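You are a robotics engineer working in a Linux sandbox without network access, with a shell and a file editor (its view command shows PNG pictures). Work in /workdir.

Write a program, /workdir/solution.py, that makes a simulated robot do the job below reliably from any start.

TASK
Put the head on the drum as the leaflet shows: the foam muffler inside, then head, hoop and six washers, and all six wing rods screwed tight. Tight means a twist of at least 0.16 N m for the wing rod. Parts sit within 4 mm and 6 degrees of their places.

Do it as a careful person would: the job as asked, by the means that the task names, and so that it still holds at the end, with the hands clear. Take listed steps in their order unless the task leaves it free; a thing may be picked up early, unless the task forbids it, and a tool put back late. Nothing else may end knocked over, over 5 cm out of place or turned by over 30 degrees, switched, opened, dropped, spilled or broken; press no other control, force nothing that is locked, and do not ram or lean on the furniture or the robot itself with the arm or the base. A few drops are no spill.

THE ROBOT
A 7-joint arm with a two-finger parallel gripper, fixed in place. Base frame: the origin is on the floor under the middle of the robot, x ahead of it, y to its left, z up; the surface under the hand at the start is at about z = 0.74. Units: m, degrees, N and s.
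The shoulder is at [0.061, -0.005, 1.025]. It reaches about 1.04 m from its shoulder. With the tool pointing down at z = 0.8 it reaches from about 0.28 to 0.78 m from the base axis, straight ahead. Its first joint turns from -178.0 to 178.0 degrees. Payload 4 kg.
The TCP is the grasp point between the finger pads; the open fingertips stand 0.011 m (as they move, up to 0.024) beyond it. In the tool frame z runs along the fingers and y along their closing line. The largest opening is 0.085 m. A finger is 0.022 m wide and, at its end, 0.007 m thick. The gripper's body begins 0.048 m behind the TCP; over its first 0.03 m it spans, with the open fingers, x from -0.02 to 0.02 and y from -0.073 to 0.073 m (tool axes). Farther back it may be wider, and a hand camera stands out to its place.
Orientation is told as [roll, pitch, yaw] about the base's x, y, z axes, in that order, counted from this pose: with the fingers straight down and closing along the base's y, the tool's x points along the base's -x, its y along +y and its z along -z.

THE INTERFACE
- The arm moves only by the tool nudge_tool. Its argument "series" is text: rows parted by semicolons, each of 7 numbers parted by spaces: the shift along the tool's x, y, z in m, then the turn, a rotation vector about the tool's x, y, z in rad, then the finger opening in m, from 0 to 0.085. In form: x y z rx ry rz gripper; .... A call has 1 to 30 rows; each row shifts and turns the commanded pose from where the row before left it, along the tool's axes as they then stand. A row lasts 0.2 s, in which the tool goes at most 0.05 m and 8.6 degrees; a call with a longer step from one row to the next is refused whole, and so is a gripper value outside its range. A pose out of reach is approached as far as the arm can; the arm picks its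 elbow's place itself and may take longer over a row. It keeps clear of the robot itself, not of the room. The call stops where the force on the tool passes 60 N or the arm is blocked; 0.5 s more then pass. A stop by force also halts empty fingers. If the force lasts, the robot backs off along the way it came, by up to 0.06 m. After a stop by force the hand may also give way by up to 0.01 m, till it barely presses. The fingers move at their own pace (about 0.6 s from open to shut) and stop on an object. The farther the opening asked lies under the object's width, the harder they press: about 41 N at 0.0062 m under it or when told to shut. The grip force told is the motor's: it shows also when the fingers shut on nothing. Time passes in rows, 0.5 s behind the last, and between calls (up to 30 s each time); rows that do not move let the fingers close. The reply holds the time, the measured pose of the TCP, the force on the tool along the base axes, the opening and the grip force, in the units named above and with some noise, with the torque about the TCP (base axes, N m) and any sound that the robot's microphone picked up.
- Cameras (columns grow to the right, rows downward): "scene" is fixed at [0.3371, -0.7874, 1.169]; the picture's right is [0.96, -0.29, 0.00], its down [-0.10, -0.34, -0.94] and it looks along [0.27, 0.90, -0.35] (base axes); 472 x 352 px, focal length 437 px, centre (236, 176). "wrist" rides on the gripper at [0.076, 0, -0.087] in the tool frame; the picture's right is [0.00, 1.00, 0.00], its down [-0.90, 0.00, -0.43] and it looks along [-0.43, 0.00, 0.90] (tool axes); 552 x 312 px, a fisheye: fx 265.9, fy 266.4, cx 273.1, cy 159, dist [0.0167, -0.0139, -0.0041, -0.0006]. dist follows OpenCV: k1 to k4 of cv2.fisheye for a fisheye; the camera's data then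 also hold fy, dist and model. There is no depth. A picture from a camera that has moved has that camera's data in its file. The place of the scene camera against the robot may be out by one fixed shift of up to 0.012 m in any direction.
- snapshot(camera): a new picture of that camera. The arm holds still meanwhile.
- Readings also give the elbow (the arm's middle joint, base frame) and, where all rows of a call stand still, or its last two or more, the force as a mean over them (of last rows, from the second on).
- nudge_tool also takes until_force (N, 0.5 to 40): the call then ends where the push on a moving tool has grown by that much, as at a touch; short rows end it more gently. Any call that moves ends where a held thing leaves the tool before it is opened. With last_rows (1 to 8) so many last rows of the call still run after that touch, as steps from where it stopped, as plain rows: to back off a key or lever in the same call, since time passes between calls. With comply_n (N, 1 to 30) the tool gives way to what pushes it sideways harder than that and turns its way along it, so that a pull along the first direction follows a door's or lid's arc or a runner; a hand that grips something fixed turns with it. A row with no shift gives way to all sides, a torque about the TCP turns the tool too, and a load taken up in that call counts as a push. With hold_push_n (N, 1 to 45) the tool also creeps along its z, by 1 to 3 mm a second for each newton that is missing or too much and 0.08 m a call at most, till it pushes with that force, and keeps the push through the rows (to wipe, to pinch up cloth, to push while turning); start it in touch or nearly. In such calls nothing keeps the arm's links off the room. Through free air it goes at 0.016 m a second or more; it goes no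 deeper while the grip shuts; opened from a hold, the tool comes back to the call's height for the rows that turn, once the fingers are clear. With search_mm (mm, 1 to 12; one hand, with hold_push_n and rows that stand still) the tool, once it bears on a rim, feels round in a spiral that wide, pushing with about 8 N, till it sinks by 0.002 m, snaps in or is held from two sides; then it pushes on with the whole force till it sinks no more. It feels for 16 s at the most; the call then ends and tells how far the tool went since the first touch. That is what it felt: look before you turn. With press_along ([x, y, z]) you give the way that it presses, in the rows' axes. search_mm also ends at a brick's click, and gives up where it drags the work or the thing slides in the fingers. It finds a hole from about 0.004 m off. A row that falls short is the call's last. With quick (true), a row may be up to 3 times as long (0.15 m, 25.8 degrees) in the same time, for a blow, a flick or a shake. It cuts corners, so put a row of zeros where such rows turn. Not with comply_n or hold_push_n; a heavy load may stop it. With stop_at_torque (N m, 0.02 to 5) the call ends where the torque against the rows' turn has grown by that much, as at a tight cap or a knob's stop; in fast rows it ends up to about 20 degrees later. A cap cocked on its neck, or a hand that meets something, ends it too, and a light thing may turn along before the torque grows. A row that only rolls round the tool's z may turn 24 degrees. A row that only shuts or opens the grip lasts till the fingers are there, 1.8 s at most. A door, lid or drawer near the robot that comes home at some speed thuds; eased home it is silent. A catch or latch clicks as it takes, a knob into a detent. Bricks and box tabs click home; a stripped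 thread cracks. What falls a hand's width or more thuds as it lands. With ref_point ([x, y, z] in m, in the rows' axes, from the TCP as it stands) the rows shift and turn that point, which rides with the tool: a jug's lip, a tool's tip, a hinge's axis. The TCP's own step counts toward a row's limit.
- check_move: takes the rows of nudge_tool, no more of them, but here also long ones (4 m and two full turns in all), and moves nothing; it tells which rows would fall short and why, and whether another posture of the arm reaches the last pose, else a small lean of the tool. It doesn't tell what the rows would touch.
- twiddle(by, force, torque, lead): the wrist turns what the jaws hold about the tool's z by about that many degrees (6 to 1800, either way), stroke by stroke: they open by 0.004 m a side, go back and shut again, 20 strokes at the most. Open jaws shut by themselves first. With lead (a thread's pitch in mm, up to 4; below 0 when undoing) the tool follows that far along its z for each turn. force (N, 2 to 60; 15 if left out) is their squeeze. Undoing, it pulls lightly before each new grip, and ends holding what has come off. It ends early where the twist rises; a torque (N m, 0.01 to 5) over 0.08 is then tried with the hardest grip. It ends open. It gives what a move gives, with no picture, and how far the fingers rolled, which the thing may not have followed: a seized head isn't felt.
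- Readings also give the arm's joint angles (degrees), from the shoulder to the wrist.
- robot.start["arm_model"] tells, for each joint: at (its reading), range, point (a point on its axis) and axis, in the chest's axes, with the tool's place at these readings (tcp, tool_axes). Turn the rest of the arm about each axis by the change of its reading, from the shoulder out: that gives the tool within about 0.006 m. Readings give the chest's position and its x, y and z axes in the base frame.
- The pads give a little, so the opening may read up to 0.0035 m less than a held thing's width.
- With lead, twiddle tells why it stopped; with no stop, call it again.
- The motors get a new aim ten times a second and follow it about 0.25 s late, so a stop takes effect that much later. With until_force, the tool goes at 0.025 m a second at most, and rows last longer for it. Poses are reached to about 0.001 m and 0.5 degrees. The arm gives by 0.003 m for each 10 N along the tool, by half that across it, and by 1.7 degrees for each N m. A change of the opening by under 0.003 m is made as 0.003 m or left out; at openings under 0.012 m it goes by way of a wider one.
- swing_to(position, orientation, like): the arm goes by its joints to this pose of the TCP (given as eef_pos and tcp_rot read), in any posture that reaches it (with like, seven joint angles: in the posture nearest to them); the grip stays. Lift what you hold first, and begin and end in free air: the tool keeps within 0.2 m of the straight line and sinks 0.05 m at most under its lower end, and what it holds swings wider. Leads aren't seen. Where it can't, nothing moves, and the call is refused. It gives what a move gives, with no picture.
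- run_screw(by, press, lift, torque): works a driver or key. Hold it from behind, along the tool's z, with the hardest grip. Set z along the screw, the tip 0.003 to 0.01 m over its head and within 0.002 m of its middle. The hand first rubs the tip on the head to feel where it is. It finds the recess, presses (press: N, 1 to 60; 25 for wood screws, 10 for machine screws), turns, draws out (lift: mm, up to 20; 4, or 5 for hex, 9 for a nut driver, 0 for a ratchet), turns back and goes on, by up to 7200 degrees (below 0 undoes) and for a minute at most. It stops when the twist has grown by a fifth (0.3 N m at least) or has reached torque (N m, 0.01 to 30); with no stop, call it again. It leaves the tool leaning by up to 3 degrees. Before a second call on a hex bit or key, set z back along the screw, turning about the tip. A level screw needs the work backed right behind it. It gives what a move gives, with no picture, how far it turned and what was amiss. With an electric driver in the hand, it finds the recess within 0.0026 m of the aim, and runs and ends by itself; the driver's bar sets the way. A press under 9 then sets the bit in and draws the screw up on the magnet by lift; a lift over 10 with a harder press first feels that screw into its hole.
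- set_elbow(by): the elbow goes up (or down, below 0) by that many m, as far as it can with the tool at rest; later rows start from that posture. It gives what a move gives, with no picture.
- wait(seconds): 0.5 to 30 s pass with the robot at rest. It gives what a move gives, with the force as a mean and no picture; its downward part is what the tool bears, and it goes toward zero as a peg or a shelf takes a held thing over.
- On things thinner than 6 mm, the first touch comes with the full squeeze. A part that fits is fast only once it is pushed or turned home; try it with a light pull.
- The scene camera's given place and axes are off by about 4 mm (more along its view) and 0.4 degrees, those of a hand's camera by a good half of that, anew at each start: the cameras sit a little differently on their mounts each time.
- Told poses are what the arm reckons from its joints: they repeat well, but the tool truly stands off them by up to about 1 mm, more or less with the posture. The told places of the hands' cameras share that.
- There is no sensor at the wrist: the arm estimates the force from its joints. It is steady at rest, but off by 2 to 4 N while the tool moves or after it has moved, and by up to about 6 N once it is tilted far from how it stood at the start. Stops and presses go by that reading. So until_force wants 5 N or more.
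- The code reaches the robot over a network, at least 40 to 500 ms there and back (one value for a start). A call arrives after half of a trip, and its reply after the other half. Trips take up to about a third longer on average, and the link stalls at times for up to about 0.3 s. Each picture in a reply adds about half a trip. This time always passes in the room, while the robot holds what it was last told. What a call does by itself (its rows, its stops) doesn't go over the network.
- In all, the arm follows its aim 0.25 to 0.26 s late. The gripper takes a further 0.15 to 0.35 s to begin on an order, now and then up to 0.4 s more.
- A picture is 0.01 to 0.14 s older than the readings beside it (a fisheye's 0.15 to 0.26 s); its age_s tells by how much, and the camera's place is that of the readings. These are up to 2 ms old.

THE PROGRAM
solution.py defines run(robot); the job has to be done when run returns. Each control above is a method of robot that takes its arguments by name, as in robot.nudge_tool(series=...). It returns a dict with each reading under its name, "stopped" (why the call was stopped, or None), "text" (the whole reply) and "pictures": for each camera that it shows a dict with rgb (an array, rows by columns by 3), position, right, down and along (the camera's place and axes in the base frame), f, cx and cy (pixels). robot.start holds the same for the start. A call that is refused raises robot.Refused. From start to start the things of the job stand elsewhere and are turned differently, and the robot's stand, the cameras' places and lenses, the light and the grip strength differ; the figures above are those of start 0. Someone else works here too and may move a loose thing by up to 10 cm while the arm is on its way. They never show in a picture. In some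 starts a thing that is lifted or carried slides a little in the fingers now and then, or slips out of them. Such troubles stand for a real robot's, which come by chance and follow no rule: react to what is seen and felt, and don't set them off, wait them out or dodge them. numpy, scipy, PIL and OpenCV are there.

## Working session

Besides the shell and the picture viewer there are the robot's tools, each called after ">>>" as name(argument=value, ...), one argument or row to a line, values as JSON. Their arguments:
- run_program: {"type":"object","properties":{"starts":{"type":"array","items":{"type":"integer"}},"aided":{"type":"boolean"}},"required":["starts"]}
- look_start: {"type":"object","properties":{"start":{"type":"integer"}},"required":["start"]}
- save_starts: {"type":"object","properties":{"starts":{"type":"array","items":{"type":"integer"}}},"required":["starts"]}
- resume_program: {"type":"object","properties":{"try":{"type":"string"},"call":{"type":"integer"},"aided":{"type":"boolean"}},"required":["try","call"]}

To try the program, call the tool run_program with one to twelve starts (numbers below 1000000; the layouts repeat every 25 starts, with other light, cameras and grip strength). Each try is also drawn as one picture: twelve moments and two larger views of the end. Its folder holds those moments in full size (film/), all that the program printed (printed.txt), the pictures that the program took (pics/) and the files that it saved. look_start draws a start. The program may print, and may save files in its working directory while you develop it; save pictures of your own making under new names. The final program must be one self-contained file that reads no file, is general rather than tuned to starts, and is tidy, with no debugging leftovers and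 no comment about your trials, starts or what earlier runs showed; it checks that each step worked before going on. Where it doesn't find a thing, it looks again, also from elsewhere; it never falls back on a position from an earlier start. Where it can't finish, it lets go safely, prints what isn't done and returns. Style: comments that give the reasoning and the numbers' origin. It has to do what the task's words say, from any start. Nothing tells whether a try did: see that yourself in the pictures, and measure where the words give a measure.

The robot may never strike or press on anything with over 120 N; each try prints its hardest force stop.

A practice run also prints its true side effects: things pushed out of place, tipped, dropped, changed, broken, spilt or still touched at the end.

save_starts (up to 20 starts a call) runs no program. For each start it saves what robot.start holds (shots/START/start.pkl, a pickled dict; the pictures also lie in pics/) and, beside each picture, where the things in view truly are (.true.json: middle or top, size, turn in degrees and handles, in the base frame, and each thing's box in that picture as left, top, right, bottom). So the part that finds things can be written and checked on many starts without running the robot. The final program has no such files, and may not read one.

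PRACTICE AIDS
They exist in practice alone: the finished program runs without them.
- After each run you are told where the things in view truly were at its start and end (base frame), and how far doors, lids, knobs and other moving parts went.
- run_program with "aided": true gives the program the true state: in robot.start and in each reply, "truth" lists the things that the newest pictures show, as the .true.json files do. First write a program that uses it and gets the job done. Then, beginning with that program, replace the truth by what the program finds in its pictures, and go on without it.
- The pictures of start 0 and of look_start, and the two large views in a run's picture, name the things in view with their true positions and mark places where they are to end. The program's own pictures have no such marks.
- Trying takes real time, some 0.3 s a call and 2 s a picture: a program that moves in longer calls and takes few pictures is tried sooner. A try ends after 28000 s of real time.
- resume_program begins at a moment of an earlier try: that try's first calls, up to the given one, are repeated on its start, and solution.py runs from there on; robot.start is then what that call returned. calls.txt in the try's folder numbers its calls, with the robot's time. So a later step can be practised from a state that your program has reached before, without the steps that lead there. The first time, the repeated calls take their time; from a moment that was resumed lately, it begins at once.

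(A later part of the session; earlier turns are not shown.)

```bash
cd /workdir && wc -l src/*.py && cat tools/mk.sh && cat src/m_parts.py
```

```text
   187 src/a_core.py
   101 src/b_solid.py
   218 src/c_arm.py
   157 src/d_view.py
    62 src/e_board.py
   149 src/f_fit.py
   150 src/g_rods.py
   213 src/h_things.py
   198 src/i_plan.py
   346 src/j_bench.py
   128 src/k_hand.py
   173 src/l_rack.py
   250 src/m_parts.py
   316 src/n_fasten.py
    33 src/o_run.py
  2681 total
#!/bin/bash
cd /workdir; cat src/*.py exp/hooks.py exp/$1.py > solution.py; python3 -m py_compile solution.py


# ---------------------------------------------------------------------------- muffler, head and hoop

class BigParts:
    """Each step looks at its part, ends if that is in place, and else moves it and looks again."""

    def __init__(self, hand, racking):
        self.hand, self.racking, self.bench, self.arm = hand, racking, hand.bench, hand.arm
        self.home = None        # where the drum stood before it was drawn nearer

    def off_centre(self, p):
        return at(p - self.bench.shell[0], 0)

    def muffler_in(self):
        bench = self.bench
        guess = bench.muffler and bench.muffler[0]
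        for _ in range(10):
            with self.hand.mending():
                bench.locate_shell()
                bench.locate_muffler(guess)
                p, R = bench.muffler
                # The ring leaves it 2.5 mm all round; standing on the ring, it would lean by 6 degrees.
                if np.linalg.norm(self.off_centre(p)) < 0.0035 and angle(R[:, 2], UP) < 4 \
                        and p[2] < SHELL_FLOOR + 0.034:
                    return
                guess = p
                guess = self.move_muffler(p, R)
            guess = self.hand.whereabouts(guess)
        raise Failed("the muffler is not in its ring")

    def move_muffler(self, p, R):
        """Stands the muffler in its ring or, if no hold allows that, puts it on the table; tells where."""
        bench, arm = self.bench, self.arm
        bench.muffler = None
        solids = bench.solids()
        if angle(R[:, 2], UP) < 5:
            R = np.eye(3)
        holds = ranked(muffler_holds(p, R), solids, arm, 0.002)
        # Each place is 2 or 3 mm too low, so that the muffler surely touches.
        upright = [frame(end * UP, heading(yaw)) for end in (1, -1) for yaw in range(0, 360, 15)]
        level = turn_onto(R[:, 2], at(R[:, 2], 0) + 1e-6) @ R
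        places = bench.free_places(0.07)
        in_ring = [(0, at(bench.shell[0], SHELL_FLOOR + 0.0275), axes) for axes in upright]
        standing = [(cost, at(place, TABLE + 0.028), axes) for cost, place in places for axes in upright[::2]]
        lying = [(cost, at(place, TABLE + 0.026), turn(UP, bearing(place) + yaw - bearing(level[:, 2])) @ level)
                 for cost, place in places for yaw in (60, 120, 240, 300)]
        for poses in (in_ring, standing, lying):
            for hold in holds[:48]:
                k = best_placing(hold, poses, solids, arm, 0.004)
                if k is not None:
                    LOG('PLAN muffler', 'ring' if poses is in_ring else 'stand' if poses is standing else 'lay', 'lean %.0f' % angle(hold.R[:, 2], -UP), hold.width)
                    self.hand.take(hold)
                    self.hand.lay_down(poses[k][1:])
                    return poses[k][1]
        raise Failed("the muffler can't be got at")

    def head_on(self):
        bench, guess = self.bench, self.bench.head[0]
        for _ in range(8):
            with self.hand.mending():
                p, R = bench.head = bench.locate(HEAD, guess)
                guess = p
                if np.linalg.norm(self.off_centre(p)) < 0.15:
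                    bench.locate_shell()
                off = np.linalg.norm(self.off_centre(p))
                if off < 0.003 and p[2] < FILM_TOP + 0.003 and angle(R[:, 2], UP) < 2:
                    return
                if off < 0.05:
                    self.shove_head(p)
                elif self.move_head(p, R):
                    guess = at(bench.shell[0], FILM_TOP)
                else:
                    self.racking.run(force=True)      # rods may lie where the hand has to go
            guess = self.hand.whereabouts(guess)
        raise Failed("the head is not on the shell")

    def move_head(self, p, R):
        """Hooks the far side of the head's ring over the shell's rim, with the finger under its near side
        between two lugs, and draws that finger out. False if the head can't be got at."""
        bench, arm, hand = self.bench, self.arm, self.hand
        head, bench.head = bench.head, None
        solids = bench.solids()
        for hold in ranked(head_holds(p, R), solids, arm, -0.001)[:10]:
            poses = []
            for gap, aside in product(range(30, 360, 60), (-13, 0, 13)):
                ahead = bench.shell[1] @ heading(gap + aside)
                swing = angle(ahead, at(hold.R[:, 2], 0))       # a wide one would make the wrist turn the head over
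                if swing < 50:
                    poses.append((0.3 * swing + 0.5 * abs(aside), at(bench.shell[0], FILM_TOP + 0.013) + 0.003 * ahead,
                                  turn(np.cross(UP, ahead), 7) @ frame(UP, np.cross(UP, ahead))))
            k = best_placing(hold, poses, solids, arm, -0.006)
            if k is not None:
                break
        else:
            bench.head = head
            return False
        LOG('PLAN head az %.0f dip %.0f to %.0f' % (bearing(hold.R[:, 2]) - bench.board.yaw, 90 - angle(hold.R[:, 2], -UP), bearing(poses[k][2][:, 0]) - bench.board.yaw))
        hand.take(hold, lift=0.2)
        p, R = hold.tool_pose(*poses[k][1:])
        arm.move(arm.aim_p, turn_onto(hold.R[:, 2], at(hold.R[:, 2], 0)) @ hold.R, twist=4)
        # It comes down on an arc about the far rim, 12 mm too far ahead: if it droops, its film meets the rim
        # and is tipped back into line.
        back = -unit(at(R[:, 2], 0))
        chords = [heading(slope) - heading(7) for slope in range(55, 0, -8)]
        arc = [(p + 0.214 * (c * back + s * UP) - (0.012 + 0.013 * s) * back, R) for c, s, _ in chords]
        bench.go(*arc[0])
        hand.check()
        TRUE_HELD(bench, hold, 'head')
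        arm.follow(arc, step=0.012)
        arm.refine()
        ST(arm, 'head over')
        arm.shift(0.015 * back, step=0.004)
        ST(arm, 'head down')
        arm.set_grip(0.026)
        arm.shift(-R[:, 2] * 0.03, step=0.004)
        hand.let_go(0.026, unit(UP + 0.4 * back))
        return True

    def shove_head(self, p):
        """Pushes a head that lies on the rim toward the middle, with both fingertips, till it drops on."""
        bench, arm = self.bench, self.arm
        inward = -unit(self.off_centre(p))
        arm.grip = 0.04
        for lean in (0, 15, 30):
            for side in (0, 180):
                R = turn(np.cross(p, UP), lean) @ tool(bearing(inward) + side)
                tip = at(bench.shell[0], 0.8215 + 0.011 * np.sin(np.radians(lean))) - 0.115 * inward
                end = tip - R[:, 2] * tip_reach(arm.grip)
                start = end - inward * (np.linalg.norm(self.off_centre(p)) + 0.012)
                if arm.reaches(start + UP * 0.04, R):
                    bench.go(start + UP * 0.04, R)
                    arm.move(start, step=0.005, until_force=6)
                    arm.move(end, step=0.002, until_force=5)
                    ST(arm, 'shoved')
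                    arm.follow([(arm.aim_p - 0.004 * inward, R), (arm.aim_p - 0.004 * inward + UP * 0.05, R)], step=0.01)
                    return
        raise Failed("the head's edge is out of reach")

    def hoop_on(self):
        bench, guess = self.bench, self.bench.hoop[0]
        for _ in range(8):
            with self.hand.mending():
                p, R = bench.hoop = bench.locate(HOOP, guess)
                guess = p
                miss = np.linalg.norm((bench.ears() - bench.lugs())[:, :2], axis=1).max()
                LOG('hoop miss %.1f' % (miss * 1000))
                # The first two rods will draw its ears the last few millimetres over the lugs.
                if miss < 0.007 and abs(p[2] - EAR_TOP) < 0.003 and angle(R[:, 2], UP) < 1.2:
                    return
                self.move_hoop(p, R)
                guess = at(bench.shell[0], EAR_TOP)
            guess = self.hand.whereabouts(guess)
        raise Failed("the hoop is not on the head")

    def move_hoop(self, p, R):
        """Hooks the hoop's far side over the head's ring, draws it back and lowers the near side. A hoop that
        is on the head too far for a deep grip is not lifted, but slid round and pressed down."""
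        bench, arm, hand = self.bench, self.arm, self.hand
        bench.hoop = None
        solids, (centre, axes) = bench.solids(), bench.shell
        on_head = np.linalg.norm(self.off_centre(p)) < 0.1
        for hold in ranked(hoop_holds(p, R, FILM_TOP if on_head else TABLE), solids, arm, -0.001):
            lifted, poses = hold.width > 0.005, []
            for k in range(1 if on_head else 6):
                level = axes @ turn(UP, 60 * k)
                ahead = unit(at(centre - hold.tool_pose(centre, level)[0], 0))
                # With its droop of a degree, the near side's skirt is just over the ring, the far side's 8 mm down it.
                poses.append((0, at(centre, EAR_TOP + 0.01), turn(np.cross(UP, ahead), 1.3) @ level) if lifted else
                             (0, at(centre, EAR_TOP + 0.002), level))
            k = best_placing(hold, poses, solids, arm, -0.001)
            if k is not None:
                break
        else:
            raise Failed("the hoop can't be got at")
        p, R = hold.tool_pose(*poses[k][1:])
        ahead = unit(at(centre - p, 0))
        LOG('PLAN hoop', hold.width, on_head)
        if lifted:
            hand.take(hold, lift=0.05 if on_head else 0.12)
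            bench.go(p + 0.003 * ahead + UP * 0.04, R)
            hand.check()
            TRUE_HELD(bench, hold, 'hoop')
            arm.move(p + 0.003 * ahead + UP * 0.02, step=0.012)
            arm.refine()
            arm.follow([(p + 0.003 * ahead, R), (p - 0.0025 * ahead, R)], step=0.003)
        else:
            hand.grip(hold)
            arm.move(p, R, step=0.002, twist=1.5)
        arm.shift(-UP * 0.018, step=0.002, until_force=5)
        ST(arm, 'hoop down')
        arm.move(at(p, arm.p[2] + 0.0005), step=0.002)
        hand.let_go(0.02)

    def draw_drum(self):
        """Draws the drum toward the shoulder by a lug, till the tool can stand upright over every lug."""
        bench, arm = self.bench, self.arm
        for _ in range(6):
            with self.hand.mending():
                bench.locate_shell()
                centre = bench.shell[0]
                self.home = centre if self.home is None else self.home
                bench.head = at(centre, FILM_TOP), np.eye(3)
                inward = unit(at(arm.kin.points[1] - centre, 0))
                far = max(bench.lugs(), key=lambda lug: -lug @ inward)
                need = next(d for d in np.arange(0, 0.3, 0.005)
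                            if arm.reaches(at(far + d * inward, 0.925), tool(bearing(far) + 180)))
                LOG('draw need', need)
                if need == 0:
                    return
                outward = unit(max(bench.lugs(), key=lambda lug: lug @ inward) - centre)
                R = tool(bearing(-outward), 10, 180)
                p = at(centre + 0.123 * outward, 0.792) - R[:, 2] * tip_reach(0.016)
                self.hand.grip(Hold(p, R, 0.016, 0.036, -R[:, 2], p, R, np.zeros((0, 4))))
                self.hand.hold = None       # it is not to be lifted, whatever happens
                # The drum takes about 8 N to slide, lags 4 mm behind the tool, and turns a little.
                arm.shift(inward * (need + 0.015), step=0.01)
                ST(arm, 'drawn')
                arm.shift(-inward * 0.003)
                self.hand.let_go(0.03, -R[:, 2])
                bench.shell = centre + inward * need, bench.shell[1]
                bench.head = at(bench.shell[0], FILM_TOP), np.eye(3)
        raise Failed("the far lugs are out of reach")

    def drum_back(self):
        bench = self.bench
        for _ in range(4):
            bench.locate_drum()
            if np.linalg.norm(self.off_centre(self.home)) < 0.015:
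                return
            self.push_drum_to(self.home)
        raise Failed("the drum is not back in its place")

    def push_drum_to(self, place):
        """Pushes the drum from inside the hoop's far wall, so that it trails straight behind the fingers."""
        bench, arm = self.bench, self.arm
        ahead = unit(self.off_centre(place))
        arm.set_grip(0)
        for lean, side in product((10, 15, 20, 25, 30), (90, -90)):
            R = tool(bearing(ahead), lean, side)
            # The shut fingertips are 14 mm thick, and go 3 mm over the film.
            tip = UP * (FILM_TOP + 0.003 + 0.007 * np.sin(np.radians(lean))) - R[:, 2] * tip_reach(0)
            start, end = at(bench.shell[0], 0) + 0.085 * ahead + tip, at(place, 0) + 0.099 * ahead + tip
            if arm.reaches(end + UP * 0.05, R) and arm.reaches(end, R):
                bench.go(start + UP * 0.04, R)
                arm.move(start, step=0.005, until_force=6)
                arm.move(end, step=0.008)
                ST(arm, 'pushed')
                arm.follow([(end - 0.012 * ahead, R), (end - 0.012 * ahead + UP * 0.07, R)], step=0.012)
                return
```

```bash
cd /workdir && cat src/c_arm.py src/i_plan.py
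```

```text
# ---------------------------------------------------------------------------- the arm

class Arm:
    """Moves the tool to poses given in the base frame."""

    def __init__(self, robot):
        self.robot = robot
        self.kin = Kinematics(robot.start)
        self.read(robot.start)
        self.grip = min(self.opening, 0.085)
        self.load = np.zeros((0, 4))        # what the hand holds, as balls in the tool frame
        self.rebase()

    def read(self, reply):
        self.reply = reply
        self.p = np.array(reply["eef_pos"], float)
        self.R = Rotation.from_euler("xyz", reply["tcp_rot"], degrees=True).as_matrix() @ DOWN
        self.q = np.array(reply["joint angles"], float)
        self.force = np.array(reply["wrist_force"], float)
        self.opening = reply["opening"]
        self.stopped = reply["stopped"]
        return reply

    def rebase(self):
        """Rows count from the commanded pose, which is not told: take the measured one for it."""
        self.aim_p, self.aim_R, self.samples = self.p, self.R, 1

    def refine(self, at_most=4):
        """In free air the arm comes to rest within about 0.7 mm of its commanded pose, now on this
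        side and now on that, so a running mean of the readings finds that pose."""
        self.samples = min(self.samples + 1, at_most)
        spin = Rotation.from_matrix(self.aim_R.T @ self.R).as_rotvec()
        self.aim_p = self.aim_p + (self.p - self.aim_p) / self.samples
        self.aim_R = self.aim_R @ Rotation.from_rotvec(spin / self.samples).as_matrix()

    def send(self, rows, **options):
        for i in range(0, len(rows), 30):
            series = "; ".join(" ".join("%.6f" % x for x in row) for row in rows[i:i + 30])
            self.read(self.robot.nudge_tool(series=series, **options))
            if self.stopped:
                break

    def rows(self, poses, step=0.045, twist=8.0):
        """Straight legs through the poses, cut into rows of at most this step (m) and twist (degrees)."""
        rows, p0, R0 = [], self.aim_p, self.aim_R
        for p, R in poses:
            shift, spin = p - p0, Rotation.from_matrix(R0.T @ R).as_rotvec()
            n = int(np.ceil(max(np.linalg.norm(shift) / step, np.degrees(np.linalg.norm(spin)) / twist, 1)))
            for i in range(n):
                axes = R0 @ Rotation.from_rotvec(spin * i / n).as_matrix()
                rows.append([*(axes.T @ shift / n), *(spin / n), self.grip])
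            p0, R0 = p, R
        return rows

    def follow(self, poses, step=0.045, twist=8.0, **options):
        """Goes through the poses; True if nothing stopped it."""
        self.send(self.rows(poses, step, twist), **options)
        self.aim_p, self.aim_R = poses[-1]
        if self.stopped or "hold_push_n" in options:
            self.rebase()
        return not self.stopped

    def move(self, p, R=None, **options):
        return self.follow([(np.array(p, float), self.aim_R if R is None else R)], **options)

    def shift(self, by, **options):
        return self.move(self.aim_p + by, **options)

    def roll(self, degrees, advance=0.0, twist=23.0, **options):
        """Turns about the tool's z by rows of at most this twist, and goes so far along it."""
        n = int(abs(degrees) / twist) + 1
        self.send([[0, 0, advance / n, 0, 0, np.radians(degrees) / n, self.grip]] * n, **options)
        self.aim_p, self.aim_R = self.aim_p + advance * self.aim_R[:, 2], self.aim_R @ turn(UP, degrees)
        if self.stopped:
            self.rebase()

    def rest(self, seconds=0.5):
        self.read(self.robot.wait(seconds=seconds))

    def set_grip(self, opening):
        self.grip = float(np.clip(opening, 0, 0.085))
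        self.send([[0, 0, 0, 0, 0, 0, self.grip]])
        return self.opening

    def arrived(self):
        return np.linalg.norm(self.p - self.aim_p) < 0.004 and turn_between(self.R, self.aim_R) < 2.5

    def strain(self, q, start=None):
        """What it costs to go to a posture, from the present one or another: a change of the wrist's bend
        costs extra, for it takes a swing."""
        start = self.q if start is None else start
        return 0.2 * np.abs(q - start).max() + 20 * (q[5] * start[5] < 0) + self.kin.awkward(q)

    def postures(self, p, R):
        """The postures that have a pose in comfortable reach, best first."""
        return sorted([q for q in self.kin.postures(p, R) if self.kin.margin(q) > 6], key=self.strain)

    def reaches(self, p, R):
        return bool(self.postures(p, R))

    def raised(self, p, R, q, height):
        """The pose lifted to that height, and drawn in toward the shoulder or pushed out from it if reach
        calls for that, with its posture."""
        inward = unit(at(self.kin.points[1] - p, 0))
        for draw in sorted(np.arange(-0.1, 0.2, 0.02), key=abs):
            there = at(p, max(height, p[2])) + inward * draw
            posture = self.kin.solve(there, R, q)
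            if posture is not None and self.kin.margin(posture) > min(3, self.kin.margin(q) - 1):
                return there, posture
        return p, q

    def sweep(self, first, last, level=False):
        """The poses that the tool takes when all joints go evenly from one posture to another. With `level`
        it only turns that way, and its TCP keeps to an even arc about the base."""
        (r0, a0, z0), (r1, a1, z1) = [(np.hypot(*p[:2]), bearing(p), p[2])
                                      for p in (self.kin.forward(q)[0] for q in (first, last))]

        def pose(t):
            p, R = self.kin.forward(first + (last - first) * t)[:2]
            return (r0 + (r1 - r0) * t) * heading(a0 + (a1 - a0) * t) + UP * (z0 + (z1 - z0) * t) if level else p, R

        poses = [pose(t) for t in np.linspace(0, 1, 41)]
        step, twist = (0.03, 5.5) if len(self.load) else (0.042, 7.6)
        pace = np.cumsum([0] + [max(np.linalg.norm(p - o) / step, turn_between(R, O) / twist)
                                for (o, O), (p, R) in zip(poses, poses[1:])])
        return [pose(t) for t in np.interp(np.linspace(0, pace[-1], int(pace[-1]) + 2), pace, np.linspace(0, 1, 41))]

    def route(self, p, R, goal, solids, lowest, level=False, detour=False):
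        """Up, and across to over a posture at the first height that is clear of the solids: the poses on the
        way and the last one's posture; None if no height is clear. On the detour, the wrist changes its bend in
        the plane of the arm, which is the only way that rows surely take it through being straight."""
        balls = np.vstack([hand_shape(round(max(self.grip, self.opening), 3)), self.load])
        lowest = max(lowest, p[2], self.aim_p[2])
        for height in [lowest] + [h for h in (0.87, 0.90, 0.93, 0.97, 1.01, 1.06, 1.12) if h > lowest + 0.01]:
            up, first = self.raised(self.aim_p, self.aim_R, self.q, height)
            over, last = self.raised(p, R, goal, height)
            stops = [first] + [q * [1, 1, 0, 1, 0, 1, 1] for q in (first, last) if detour] + [last]
            across = [pose for leg in zip(stops, stops[1:]) for pose in self.sweep(*leg, level)[1:]]
            if clearance(*map(np.array, zip(*across)), balls, solids).min() > 0.015:
                return [(up, self.aim_R)] + across[:-1] + [(over, R)], last
        return None

    def comes_well(self, q, p, R, goal, leeway):
        """Whether rows go on from a posture to the pose, and end not much more awkwardly than the goal."""
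        end = None if q is None else self.kin.track(q, [(p, R)])
        return end is not None and self.kin.awkward(end) < self.kin.awkward(goal) + leeway

    def by_rows(self, p, R, goals, solids, leeway, detour=False):
        """Goes to over a pose by rows, if they lead to a good posture. Turns of the tool make the elbow
        swing out, so it is raised again. True if all that came out as foreseen."""
        for goal, level in product(goals, (True, False)):
            route = self.route(p, R, goal, solids, TABLE, level, detour)
            end = route and self.kin.track(self.q, route[0])
            if end is not None and self.comes_well(self.kin.with_elbow_up(end), p, R, goal, leeway):
                self.follow(route[0])
                self.report_trouble()
                MARK(self)
                if abs(self.q[2]) > 25:
                    self.read(self.robot.set_elbow(by=0.3))
                ROWS(self, end, leeway, detour)
                return self.comes_well(self.q, p, R, goal, leeway + 30)
        return False

    def by_swing(self, p, R, goals, solids):
        """Goes to over a pose by the joints, in legs so short that the tool strays and sinks less than swing_to
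        allows, for then it takes the straight way. False if that is refused."""
        def direct(first, last):
            way = np.array([pose[0] for pose in self.sweep(first, last)])
            return min(way[0, 2], way[-1, 2]) - way[:, 2].min() < 0.03 and \
                np.linalg.norm(way - np.linspace(way[0], way[-1], len(way)), axis=1).max() < 0.12

        for goal in goals[:2]:
            route = self.route(p, R, goal, solids, 0.97)
            if route is None:
                continue
            MARK(self)
            self.move(*route[0][0])
            self.report_trouble()
            legs = next((n for n in range(1, 8) if all(map(direct, np.linspace(self.q, route[1], n + 1),
                                                           np.linspace(self.q, route[1], n + 1)[1:]))), 8)
            stops = np.linspace(self.q, route[1], legs + 1)[1:]
            with suppress(self.robot.Refused):
                for q, (there, axes) in zip(stops, [self.kin.forward(q)[:2] for q in stops[:-1]] + route[0][-1:]):
                    angles = Rotation.from_matrix(axes @ DOWN.T @ turn([0, 1, 0], 0.001)).as_euler("xyz", degrees=True)
                    self.read(self.robot.swing_to(position=there.tolist(), orientation=angles.tolist(), like=q.tolist()))
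                    self.aim_p, self.aim_R, self.samples = there, axes, 4
                    self.report_trouble()
                SWUNG(self, goal)
                return self.comes_well(self.q, p, R, goal, 100)
            LOG('   REFUSED', self.q.round(), goal.round())
        return False

    def travel(self, p, R, solids):
        """Goes to a pose over the solids: by rows, which keep lowest, else by a swing, else in a poorer posture."""
        p = np.array(p, float)
        goals = self.postures(p, R)[:4]
        if not goals:
            raise Mishap("a place is out of reach")
        if not (self.by_rows(p, R, goals, solids, 25) or self.by_swing(p, R, goals, solids)
                or self.by_rows(p, R, goals, solids, 70) or self.by_rows(p, R, goals, solids, 70, detour=True)
                or self.by_rows(p, R, goals, solids, 300)):
            NOWAY(self, p, R, solids)
            raise Mishap("there is no way to a place")
        self.refine()
        if np.linalg.norm(p - self.aim_p) > 1e-4:
            self.move(p, R)
            self.report_trouble()
            self.refine()
        if not self.arrived():
            self.rebase()
            raise Mishap("the arm fell short of a place")

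    def report_trouble(self):
        if self.stopped:
            self.rebase()
            raise Mishap("the move was stopped: " + self.stopped)


# ---------------------------------------------------------------------------- planning grasps

class Hold:
    """A way to take a thing: the tool's pose, the thing's width between the pads, the opening to come in
    with, the way out, the thing's pose and its bulk as balls, the opening to shut to, and how far the
    opening may then read off the width."""

    def __init__(self, p, R, width, opening, way, thing_p, thing_R, balls, squeeze=0.0, slack=0.004):
        self.p, self.R, self.width, self.opening, self.way = p, R, width, opening, way
        self.balls, self.squeeze, self.slack, self.crowded = balls, squeeze, slack, False
        self.inner_p, self.inner_R = R.T @ (thing_p - p), R.T @ thing_R

    def load(self):
        return np.column_stack([self.inner_p + self.balls[:, :3] @ self.inner_R.T, self.balls[:, 3]])

    def tool_pose(self, p, R):
        """Where the tool has to be for the thing to have this pose."""
        axes = R @ self.inner_R.T
        return p - axes @ self.inner_p, axes

    def thing_pose(self, p, R):
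        return p + R @ self.inner_p, R @ self.inner_R


def patch(half, low, high):
    return np.array([(u, s) for u in np.arange(0.0005 - half, half, 0.001) for s in np.arange(low, high, 0.001)])


class Face:
    """Where the pads can bear on a small thing: the width between them, the turns of the closing line about
    the thing's z, the face as points (a millimetre apart, across and along that z), how many of them make
    a sure hold, and points that the pads must stay off. `origin` and `axes` may replace the thing's frame."""

    def __init__(self, width, rolls, points, enough, off_limits=np.zeros((0, 2)), origin=(0, 0, 0), axes=np.eye(3)):
        self.width, self.rolls, self.points, self.enough = width, rolls, points, enough
        self.off_limits, self.origin, self.axes = off_limits, origin, axes

    def holds(self, thing):
        """Tool poses that put the pads on this face and point downward: the places, the axes, how sure each
        hold is (up to 1), and a number shared by those with the same axes."""
        shifts = np.array([(x, z) for x in np.arange(-0.012, 0.0121, 0.002) for z in np.arange(-0.012, 0.0121, 0.001)])
        p, R, middle = thing.p + thing.R @ self.origin, thing.R @ self.axes, self.points.mean(0)
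        found = []
        for roll, swing in product(self.rolls, range(-180, 180, 15)):
            axes = R @ turn(UP, roll - 90) @ turn([0, 1, 0], swing)
            if axes[2, 2] > -0.4 or abs(axes[2, 1]) > 0.45:
                continue
            c, s = heading(swing)[:2]

            def covered(plane):
                across, along = ((plane - middle) @ [[c, s], [-s, c]]).T
                return ((np.abs(across - shifts[:, :1]) < 0.011) & (along < shifts[:, 1:])).sum(1)

            sure = np.minimum(covered(self.points) / self.enough, 1) * (covered(self.off_limits) == 0)
            for (x, z), value in zip(shifts[sure > 0.65], sure[sure > 0.65]):
                tcp = p + R[:, 2] * middle[1] + axes @ [x, 0, z - tip_reach(self.width)]
                # Of equally sure holds, those in the middle of the pads forgive most.
                found.append((tcp, axes, value - 5 * abs(x) - 2 * abs(z - 0.006), roll * 1000 + swing))
        return [np.array(column) for column in zip(*found)]


# A rod can be taken by its wing's ends or flats, by its shank or, as a last resort, from wing to tip.
ENDS = Face(0.032, [0, 180], patch(0.0035, -0.0045, 0.004), 50)
FLATS = Face(0.007, [90, 270], patch(0.015, -0.0065, 0.006), 150, patch(0.006, 0.012, 0.024))
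SHANK = Face(0.0045, range(0, 360, 15), patch(0.005, 0.026, 0.054), 250, patch(0.008, 0.0, 0.025))
LENGTH = Face(0.065, [90, 270], patch(0.002, -0.0015, 0.002), 24, origin=(0, 0, 0.0255), axes=turn([1, 0, 0], 90))
# A washer can be taken by its round side, or from its top to its stem.
ROUND_SIDE = Face(0.016, range(0, 360, 15), patch(0.002, -0.004, 0.0045), 32)
HEIGHT = Face(0.012, [90, 270], patch(0.003, -0.003, 0.003), 36, origin=(0, 0, 0.0015), axes=turn([1, 0, 0], 90))


def small_holds(thing, faces, fixed, loose, arm, upright):
    """Holds on a rod or a washer that the hand can reach and leave, best first. `fixed` solids must not be
    touched, but the fingertips may go down to a floor; `loose` ones are avoided where that can be. With
    `upright`, holds count less the more the tool would have to lean to stand the thing up."""
    options = []
    for face in faces:
        columns = face.holds(thing)
        if not columns:
            continue
        opening = max(face.width + 0.008, 0.015)
        hand = hand_shape(opening)
        fine = clearance(columns[0], columns[1], hand_shape(face.width)[TIP_CORNERS], fixed) > -0.0002
        places, axes, sure, group = [column[fine] for column in columns]
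        if not len(places):
            continue
        room = clearance(places + UP * 0.003, axes, hand, fixed)
        elbow_room = clearance(places + UP * 0.003, axes, hand, loose)
        lean = np.degrees(np.arccos(np.minimum(-axes[:, 2, 2], 1)))
        merit = 3 * sure + 700 * np.minimum(room, 0.003) + 600 * np.clip(elbow_room, -0.003, 0.003) - (lean / 50) ** 2
        if upright:
            merit -= (np.degrees(np.arccos(np.clip(axes[:, :, 2] @ thing.axis, -1, 1))) / 55) ** 2
            merit += 0.7 * (axes[:, :, 0] @ thing.axis > -0.3)         # the camera sees the tip
        merit[room < 0.0012] = -np.inf
        for g in np.unique(group):
            i = np.flatnonzero(group == g)[np.argmax(merit[group == g])]
            if np.isfinite(merit[i]):
                options.append((merit[i], places[i], axes[i], face.width, opening, elbow_room[i]))
    lying = clearance(thing.p, thing.R, thing.BALLS, fixed)
    for merit, p, R, width, opening, elbow_room in sorted(options, key=lambda option: -option[0]):
        if not arm.reaches(p, R):
            continue
        for way in [UP] if thing.hole is not None else [UP, -R[:, 2], unit(UP - 3 * at(R[:, 2], 0))]:
            path = np.array([way * d for d in (0.008, 0.016, 0.025, 0.035, 0.05)]
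                            + [way * 0.05 + UP * h for h in (0.02, 0.05)])
            if clearance(p + path, R, hand_shape(opening), fixed).min() > 0.001 \
                    and clearance(p + path, R, hand_shape(opening), loose).min() > min(elbow_room, 0.001) - 0.001 \
                    and clearance(thing.p + path, thing.R, thing.BALLS, fixed).min() > min(lying, 0) - 0.001 \
                    and arm.reaches(p + path[-2], R):
                hold = Hold(p, R, width, opening, way, thing.p, thing.R, thing.BALLS)
                hold.crowded = elbow_room < 0
                yield hold
                break


def ranked(holds, fixed, arm, least_gap):
    """Of (cost, hold) pairs, the holds that the hand can come in to and lift from, best first."""
    options = []
    for cost, hold in holds:
        path = hold.p + np.outer([0, 0.012, 0.025, 0.05], hold.way)
        gap = clearance(path, hold.R, hand_shape(hold.opening), fixed).min()
        postures = arm.postures(hold.p, hold.R) if gap > least_gap else []
        if postures and arm.reaches(path[-1], hold.R):
            options.append((cost + 4000 * max(0.008 - gap, 0) + arm.strain(postures[0]), len(options), hold))
    return [hold for *_, hold in sorted(options)]


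def muffler_holds(p, R):
    """(Cost, hold) pairs for the muffler: across its round side or, where it lies, across its ends."""
    balls = np.array([(0, 0, z, 0.029) for z in (-0.015, 0.015)])
    slants = [(0, 0)] + list(product((15, 30, 45, 60, 70), (0, 180)))
    for yaw, (lean, roll) in product(bearing(R[:, 2]) + np.arange(0, 360, 15), slants):
        axes = tool(yaw, lean, roll)
        along = abs(axes[:, 1] @ R[:, 2])
        if (along < 0.1 or along > 0.99) and (lean < 50 or abs(R[2, 2]) < 0.5):
            # The pads bear over the middle of a lying muffler and on the upper half of a standing one.
            tcp = p - axes[:, 2] * 0.008 + R[:, 2] * R[2, 2] * 0.006
            width = 0.055 if along < 0.1 else 0.061
            yield 0.3 * lean, Hold(tcp, axes, width, width + 0.02, UP, p, R, balls, width - 0.017)


def drooping(balls, edge, angles):
    """The balls of a thing that is held by its edge, hanging down from there by each of these angles."""
    return np.vstack([np.column_stack([edge + (balls[:, :3] - edge) @ turn(np.cross(edge, UP), droop).T, balls[:, 3]])
                      for droop in angles])


def head_holds(p, R):
    """(Cost, hold) pairs for the head: one pad 10 mm under its ring and one on top. The hand's body keeps
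    off the table only if the fingers point down a little; the head tips into line as they shut."""
    balls = drooping(balls_of(np.vstack([ring(0.1, -0.007), ring(0.05, -0.007, n=12)]), 0.008), 0.107 * heading(180),
                     (0, 23, 46))       # only friction keeps it level; if it slides, it ends up held by its ring's wall
    for azimuth in range(0, 360, 4):
        for dip in (23, 30):
            under = p + R @ (-0.107 * heading(azimuth) - 0.013 * UP)
            across = R @ (np.sin(np.radians(dip)) * heading(azimuth) + np.cos(np.radians(dip)) * UP)
            for side in (1, -1):
                axes = R @ tool(azimuth, 90 - dip, 90 * side)
                tcp, up = under + across * 0.009 + axes[:, 2] * (0.01 - tip_reach(0.018)), axes[:, 1] * side
                yield 10 * (dip - 23), Hold(tcp, axes, 0.014, 0.036, -axes[:, 2], tcp + 0.0045 * up + 0.1195 * axes[:, 2],
                                            frame(up, np.cross(up, axes[:, 2])), balls, slack=0.01)


def hoop_holds(p, R, floor):
    """(Cost, hold) pairs for the hoop: from above, on its wall between two ears, best where that lies highest.
    16 mm under its top, the wall steps out by 4 mm into a skirt. The hoop's weight would pry a weak grip off
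    the bare wall, so the pads go down to the skirt if the floor inside the hoop lets them."""
    balls = balls_of(np.vstack([ring(0.105, -0.006), six()]), 0.01)
    for azimuth in range(30, 360, 60):
        room = (p + R @ (0.104 * heading(azimuth)))[2] + 0.0145 - floor
        depth, width = (min(room, 0.022), 0.007) if room > 0.0195 else (0.012, 0.003)
        wall = R @ ((0.103 + width / 2) * heading(azimuth) + UP * (0.016 - depth + tip_reach(width)))
        for side in (90, -90):
            yield -8000 * wall[2] - 4000 * depth, Hold(p + wall, R @ tool(azimuth + side), width, 0.026, R[:, 2], p, R,
                                                       drooping(balls, 0.105 * heading(azimuth), (0, 12)))


def best_placing(hold, poses, solids, arm, least_gap):
    """Of the thing's poses (cost, place, axes), the number of the one that the hand can best bring it down to
    and let go at; None if there is none."""
    options = []
    for k, (cost, p, R) in enumerate(poses):
        p, R = hold.tool_pose(p, R)
        gap = clearance(p + np.outer([0, 0.02], UP), R, hand_shape(hold.opening), solids).min()
        if gap > least_gap:
            # The last joint is near its limit when the camera is on the robot's side of the tool.
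            inward = -unit(at(p, 0)) @ R[:, 0]
            options.append((cost + 4000 * max(0.008 - gap, 0) + 10 * inward, k, p, R))
    found, start = [], (arm.postures(hold.p, hold.R) + [arm.q])[0]
    for cost, k, p, R in sorted(options, key=lambda option: option[0]):
        postures = arm.postures(p, R)
        if postures and arm.reaches(p + UP * 0.04, R):
            found.append((cost + min(arm.strain(q, start) for q in postures), k))
            if len(found) == 25:
                break
    return min(found)[1] if found else None
```

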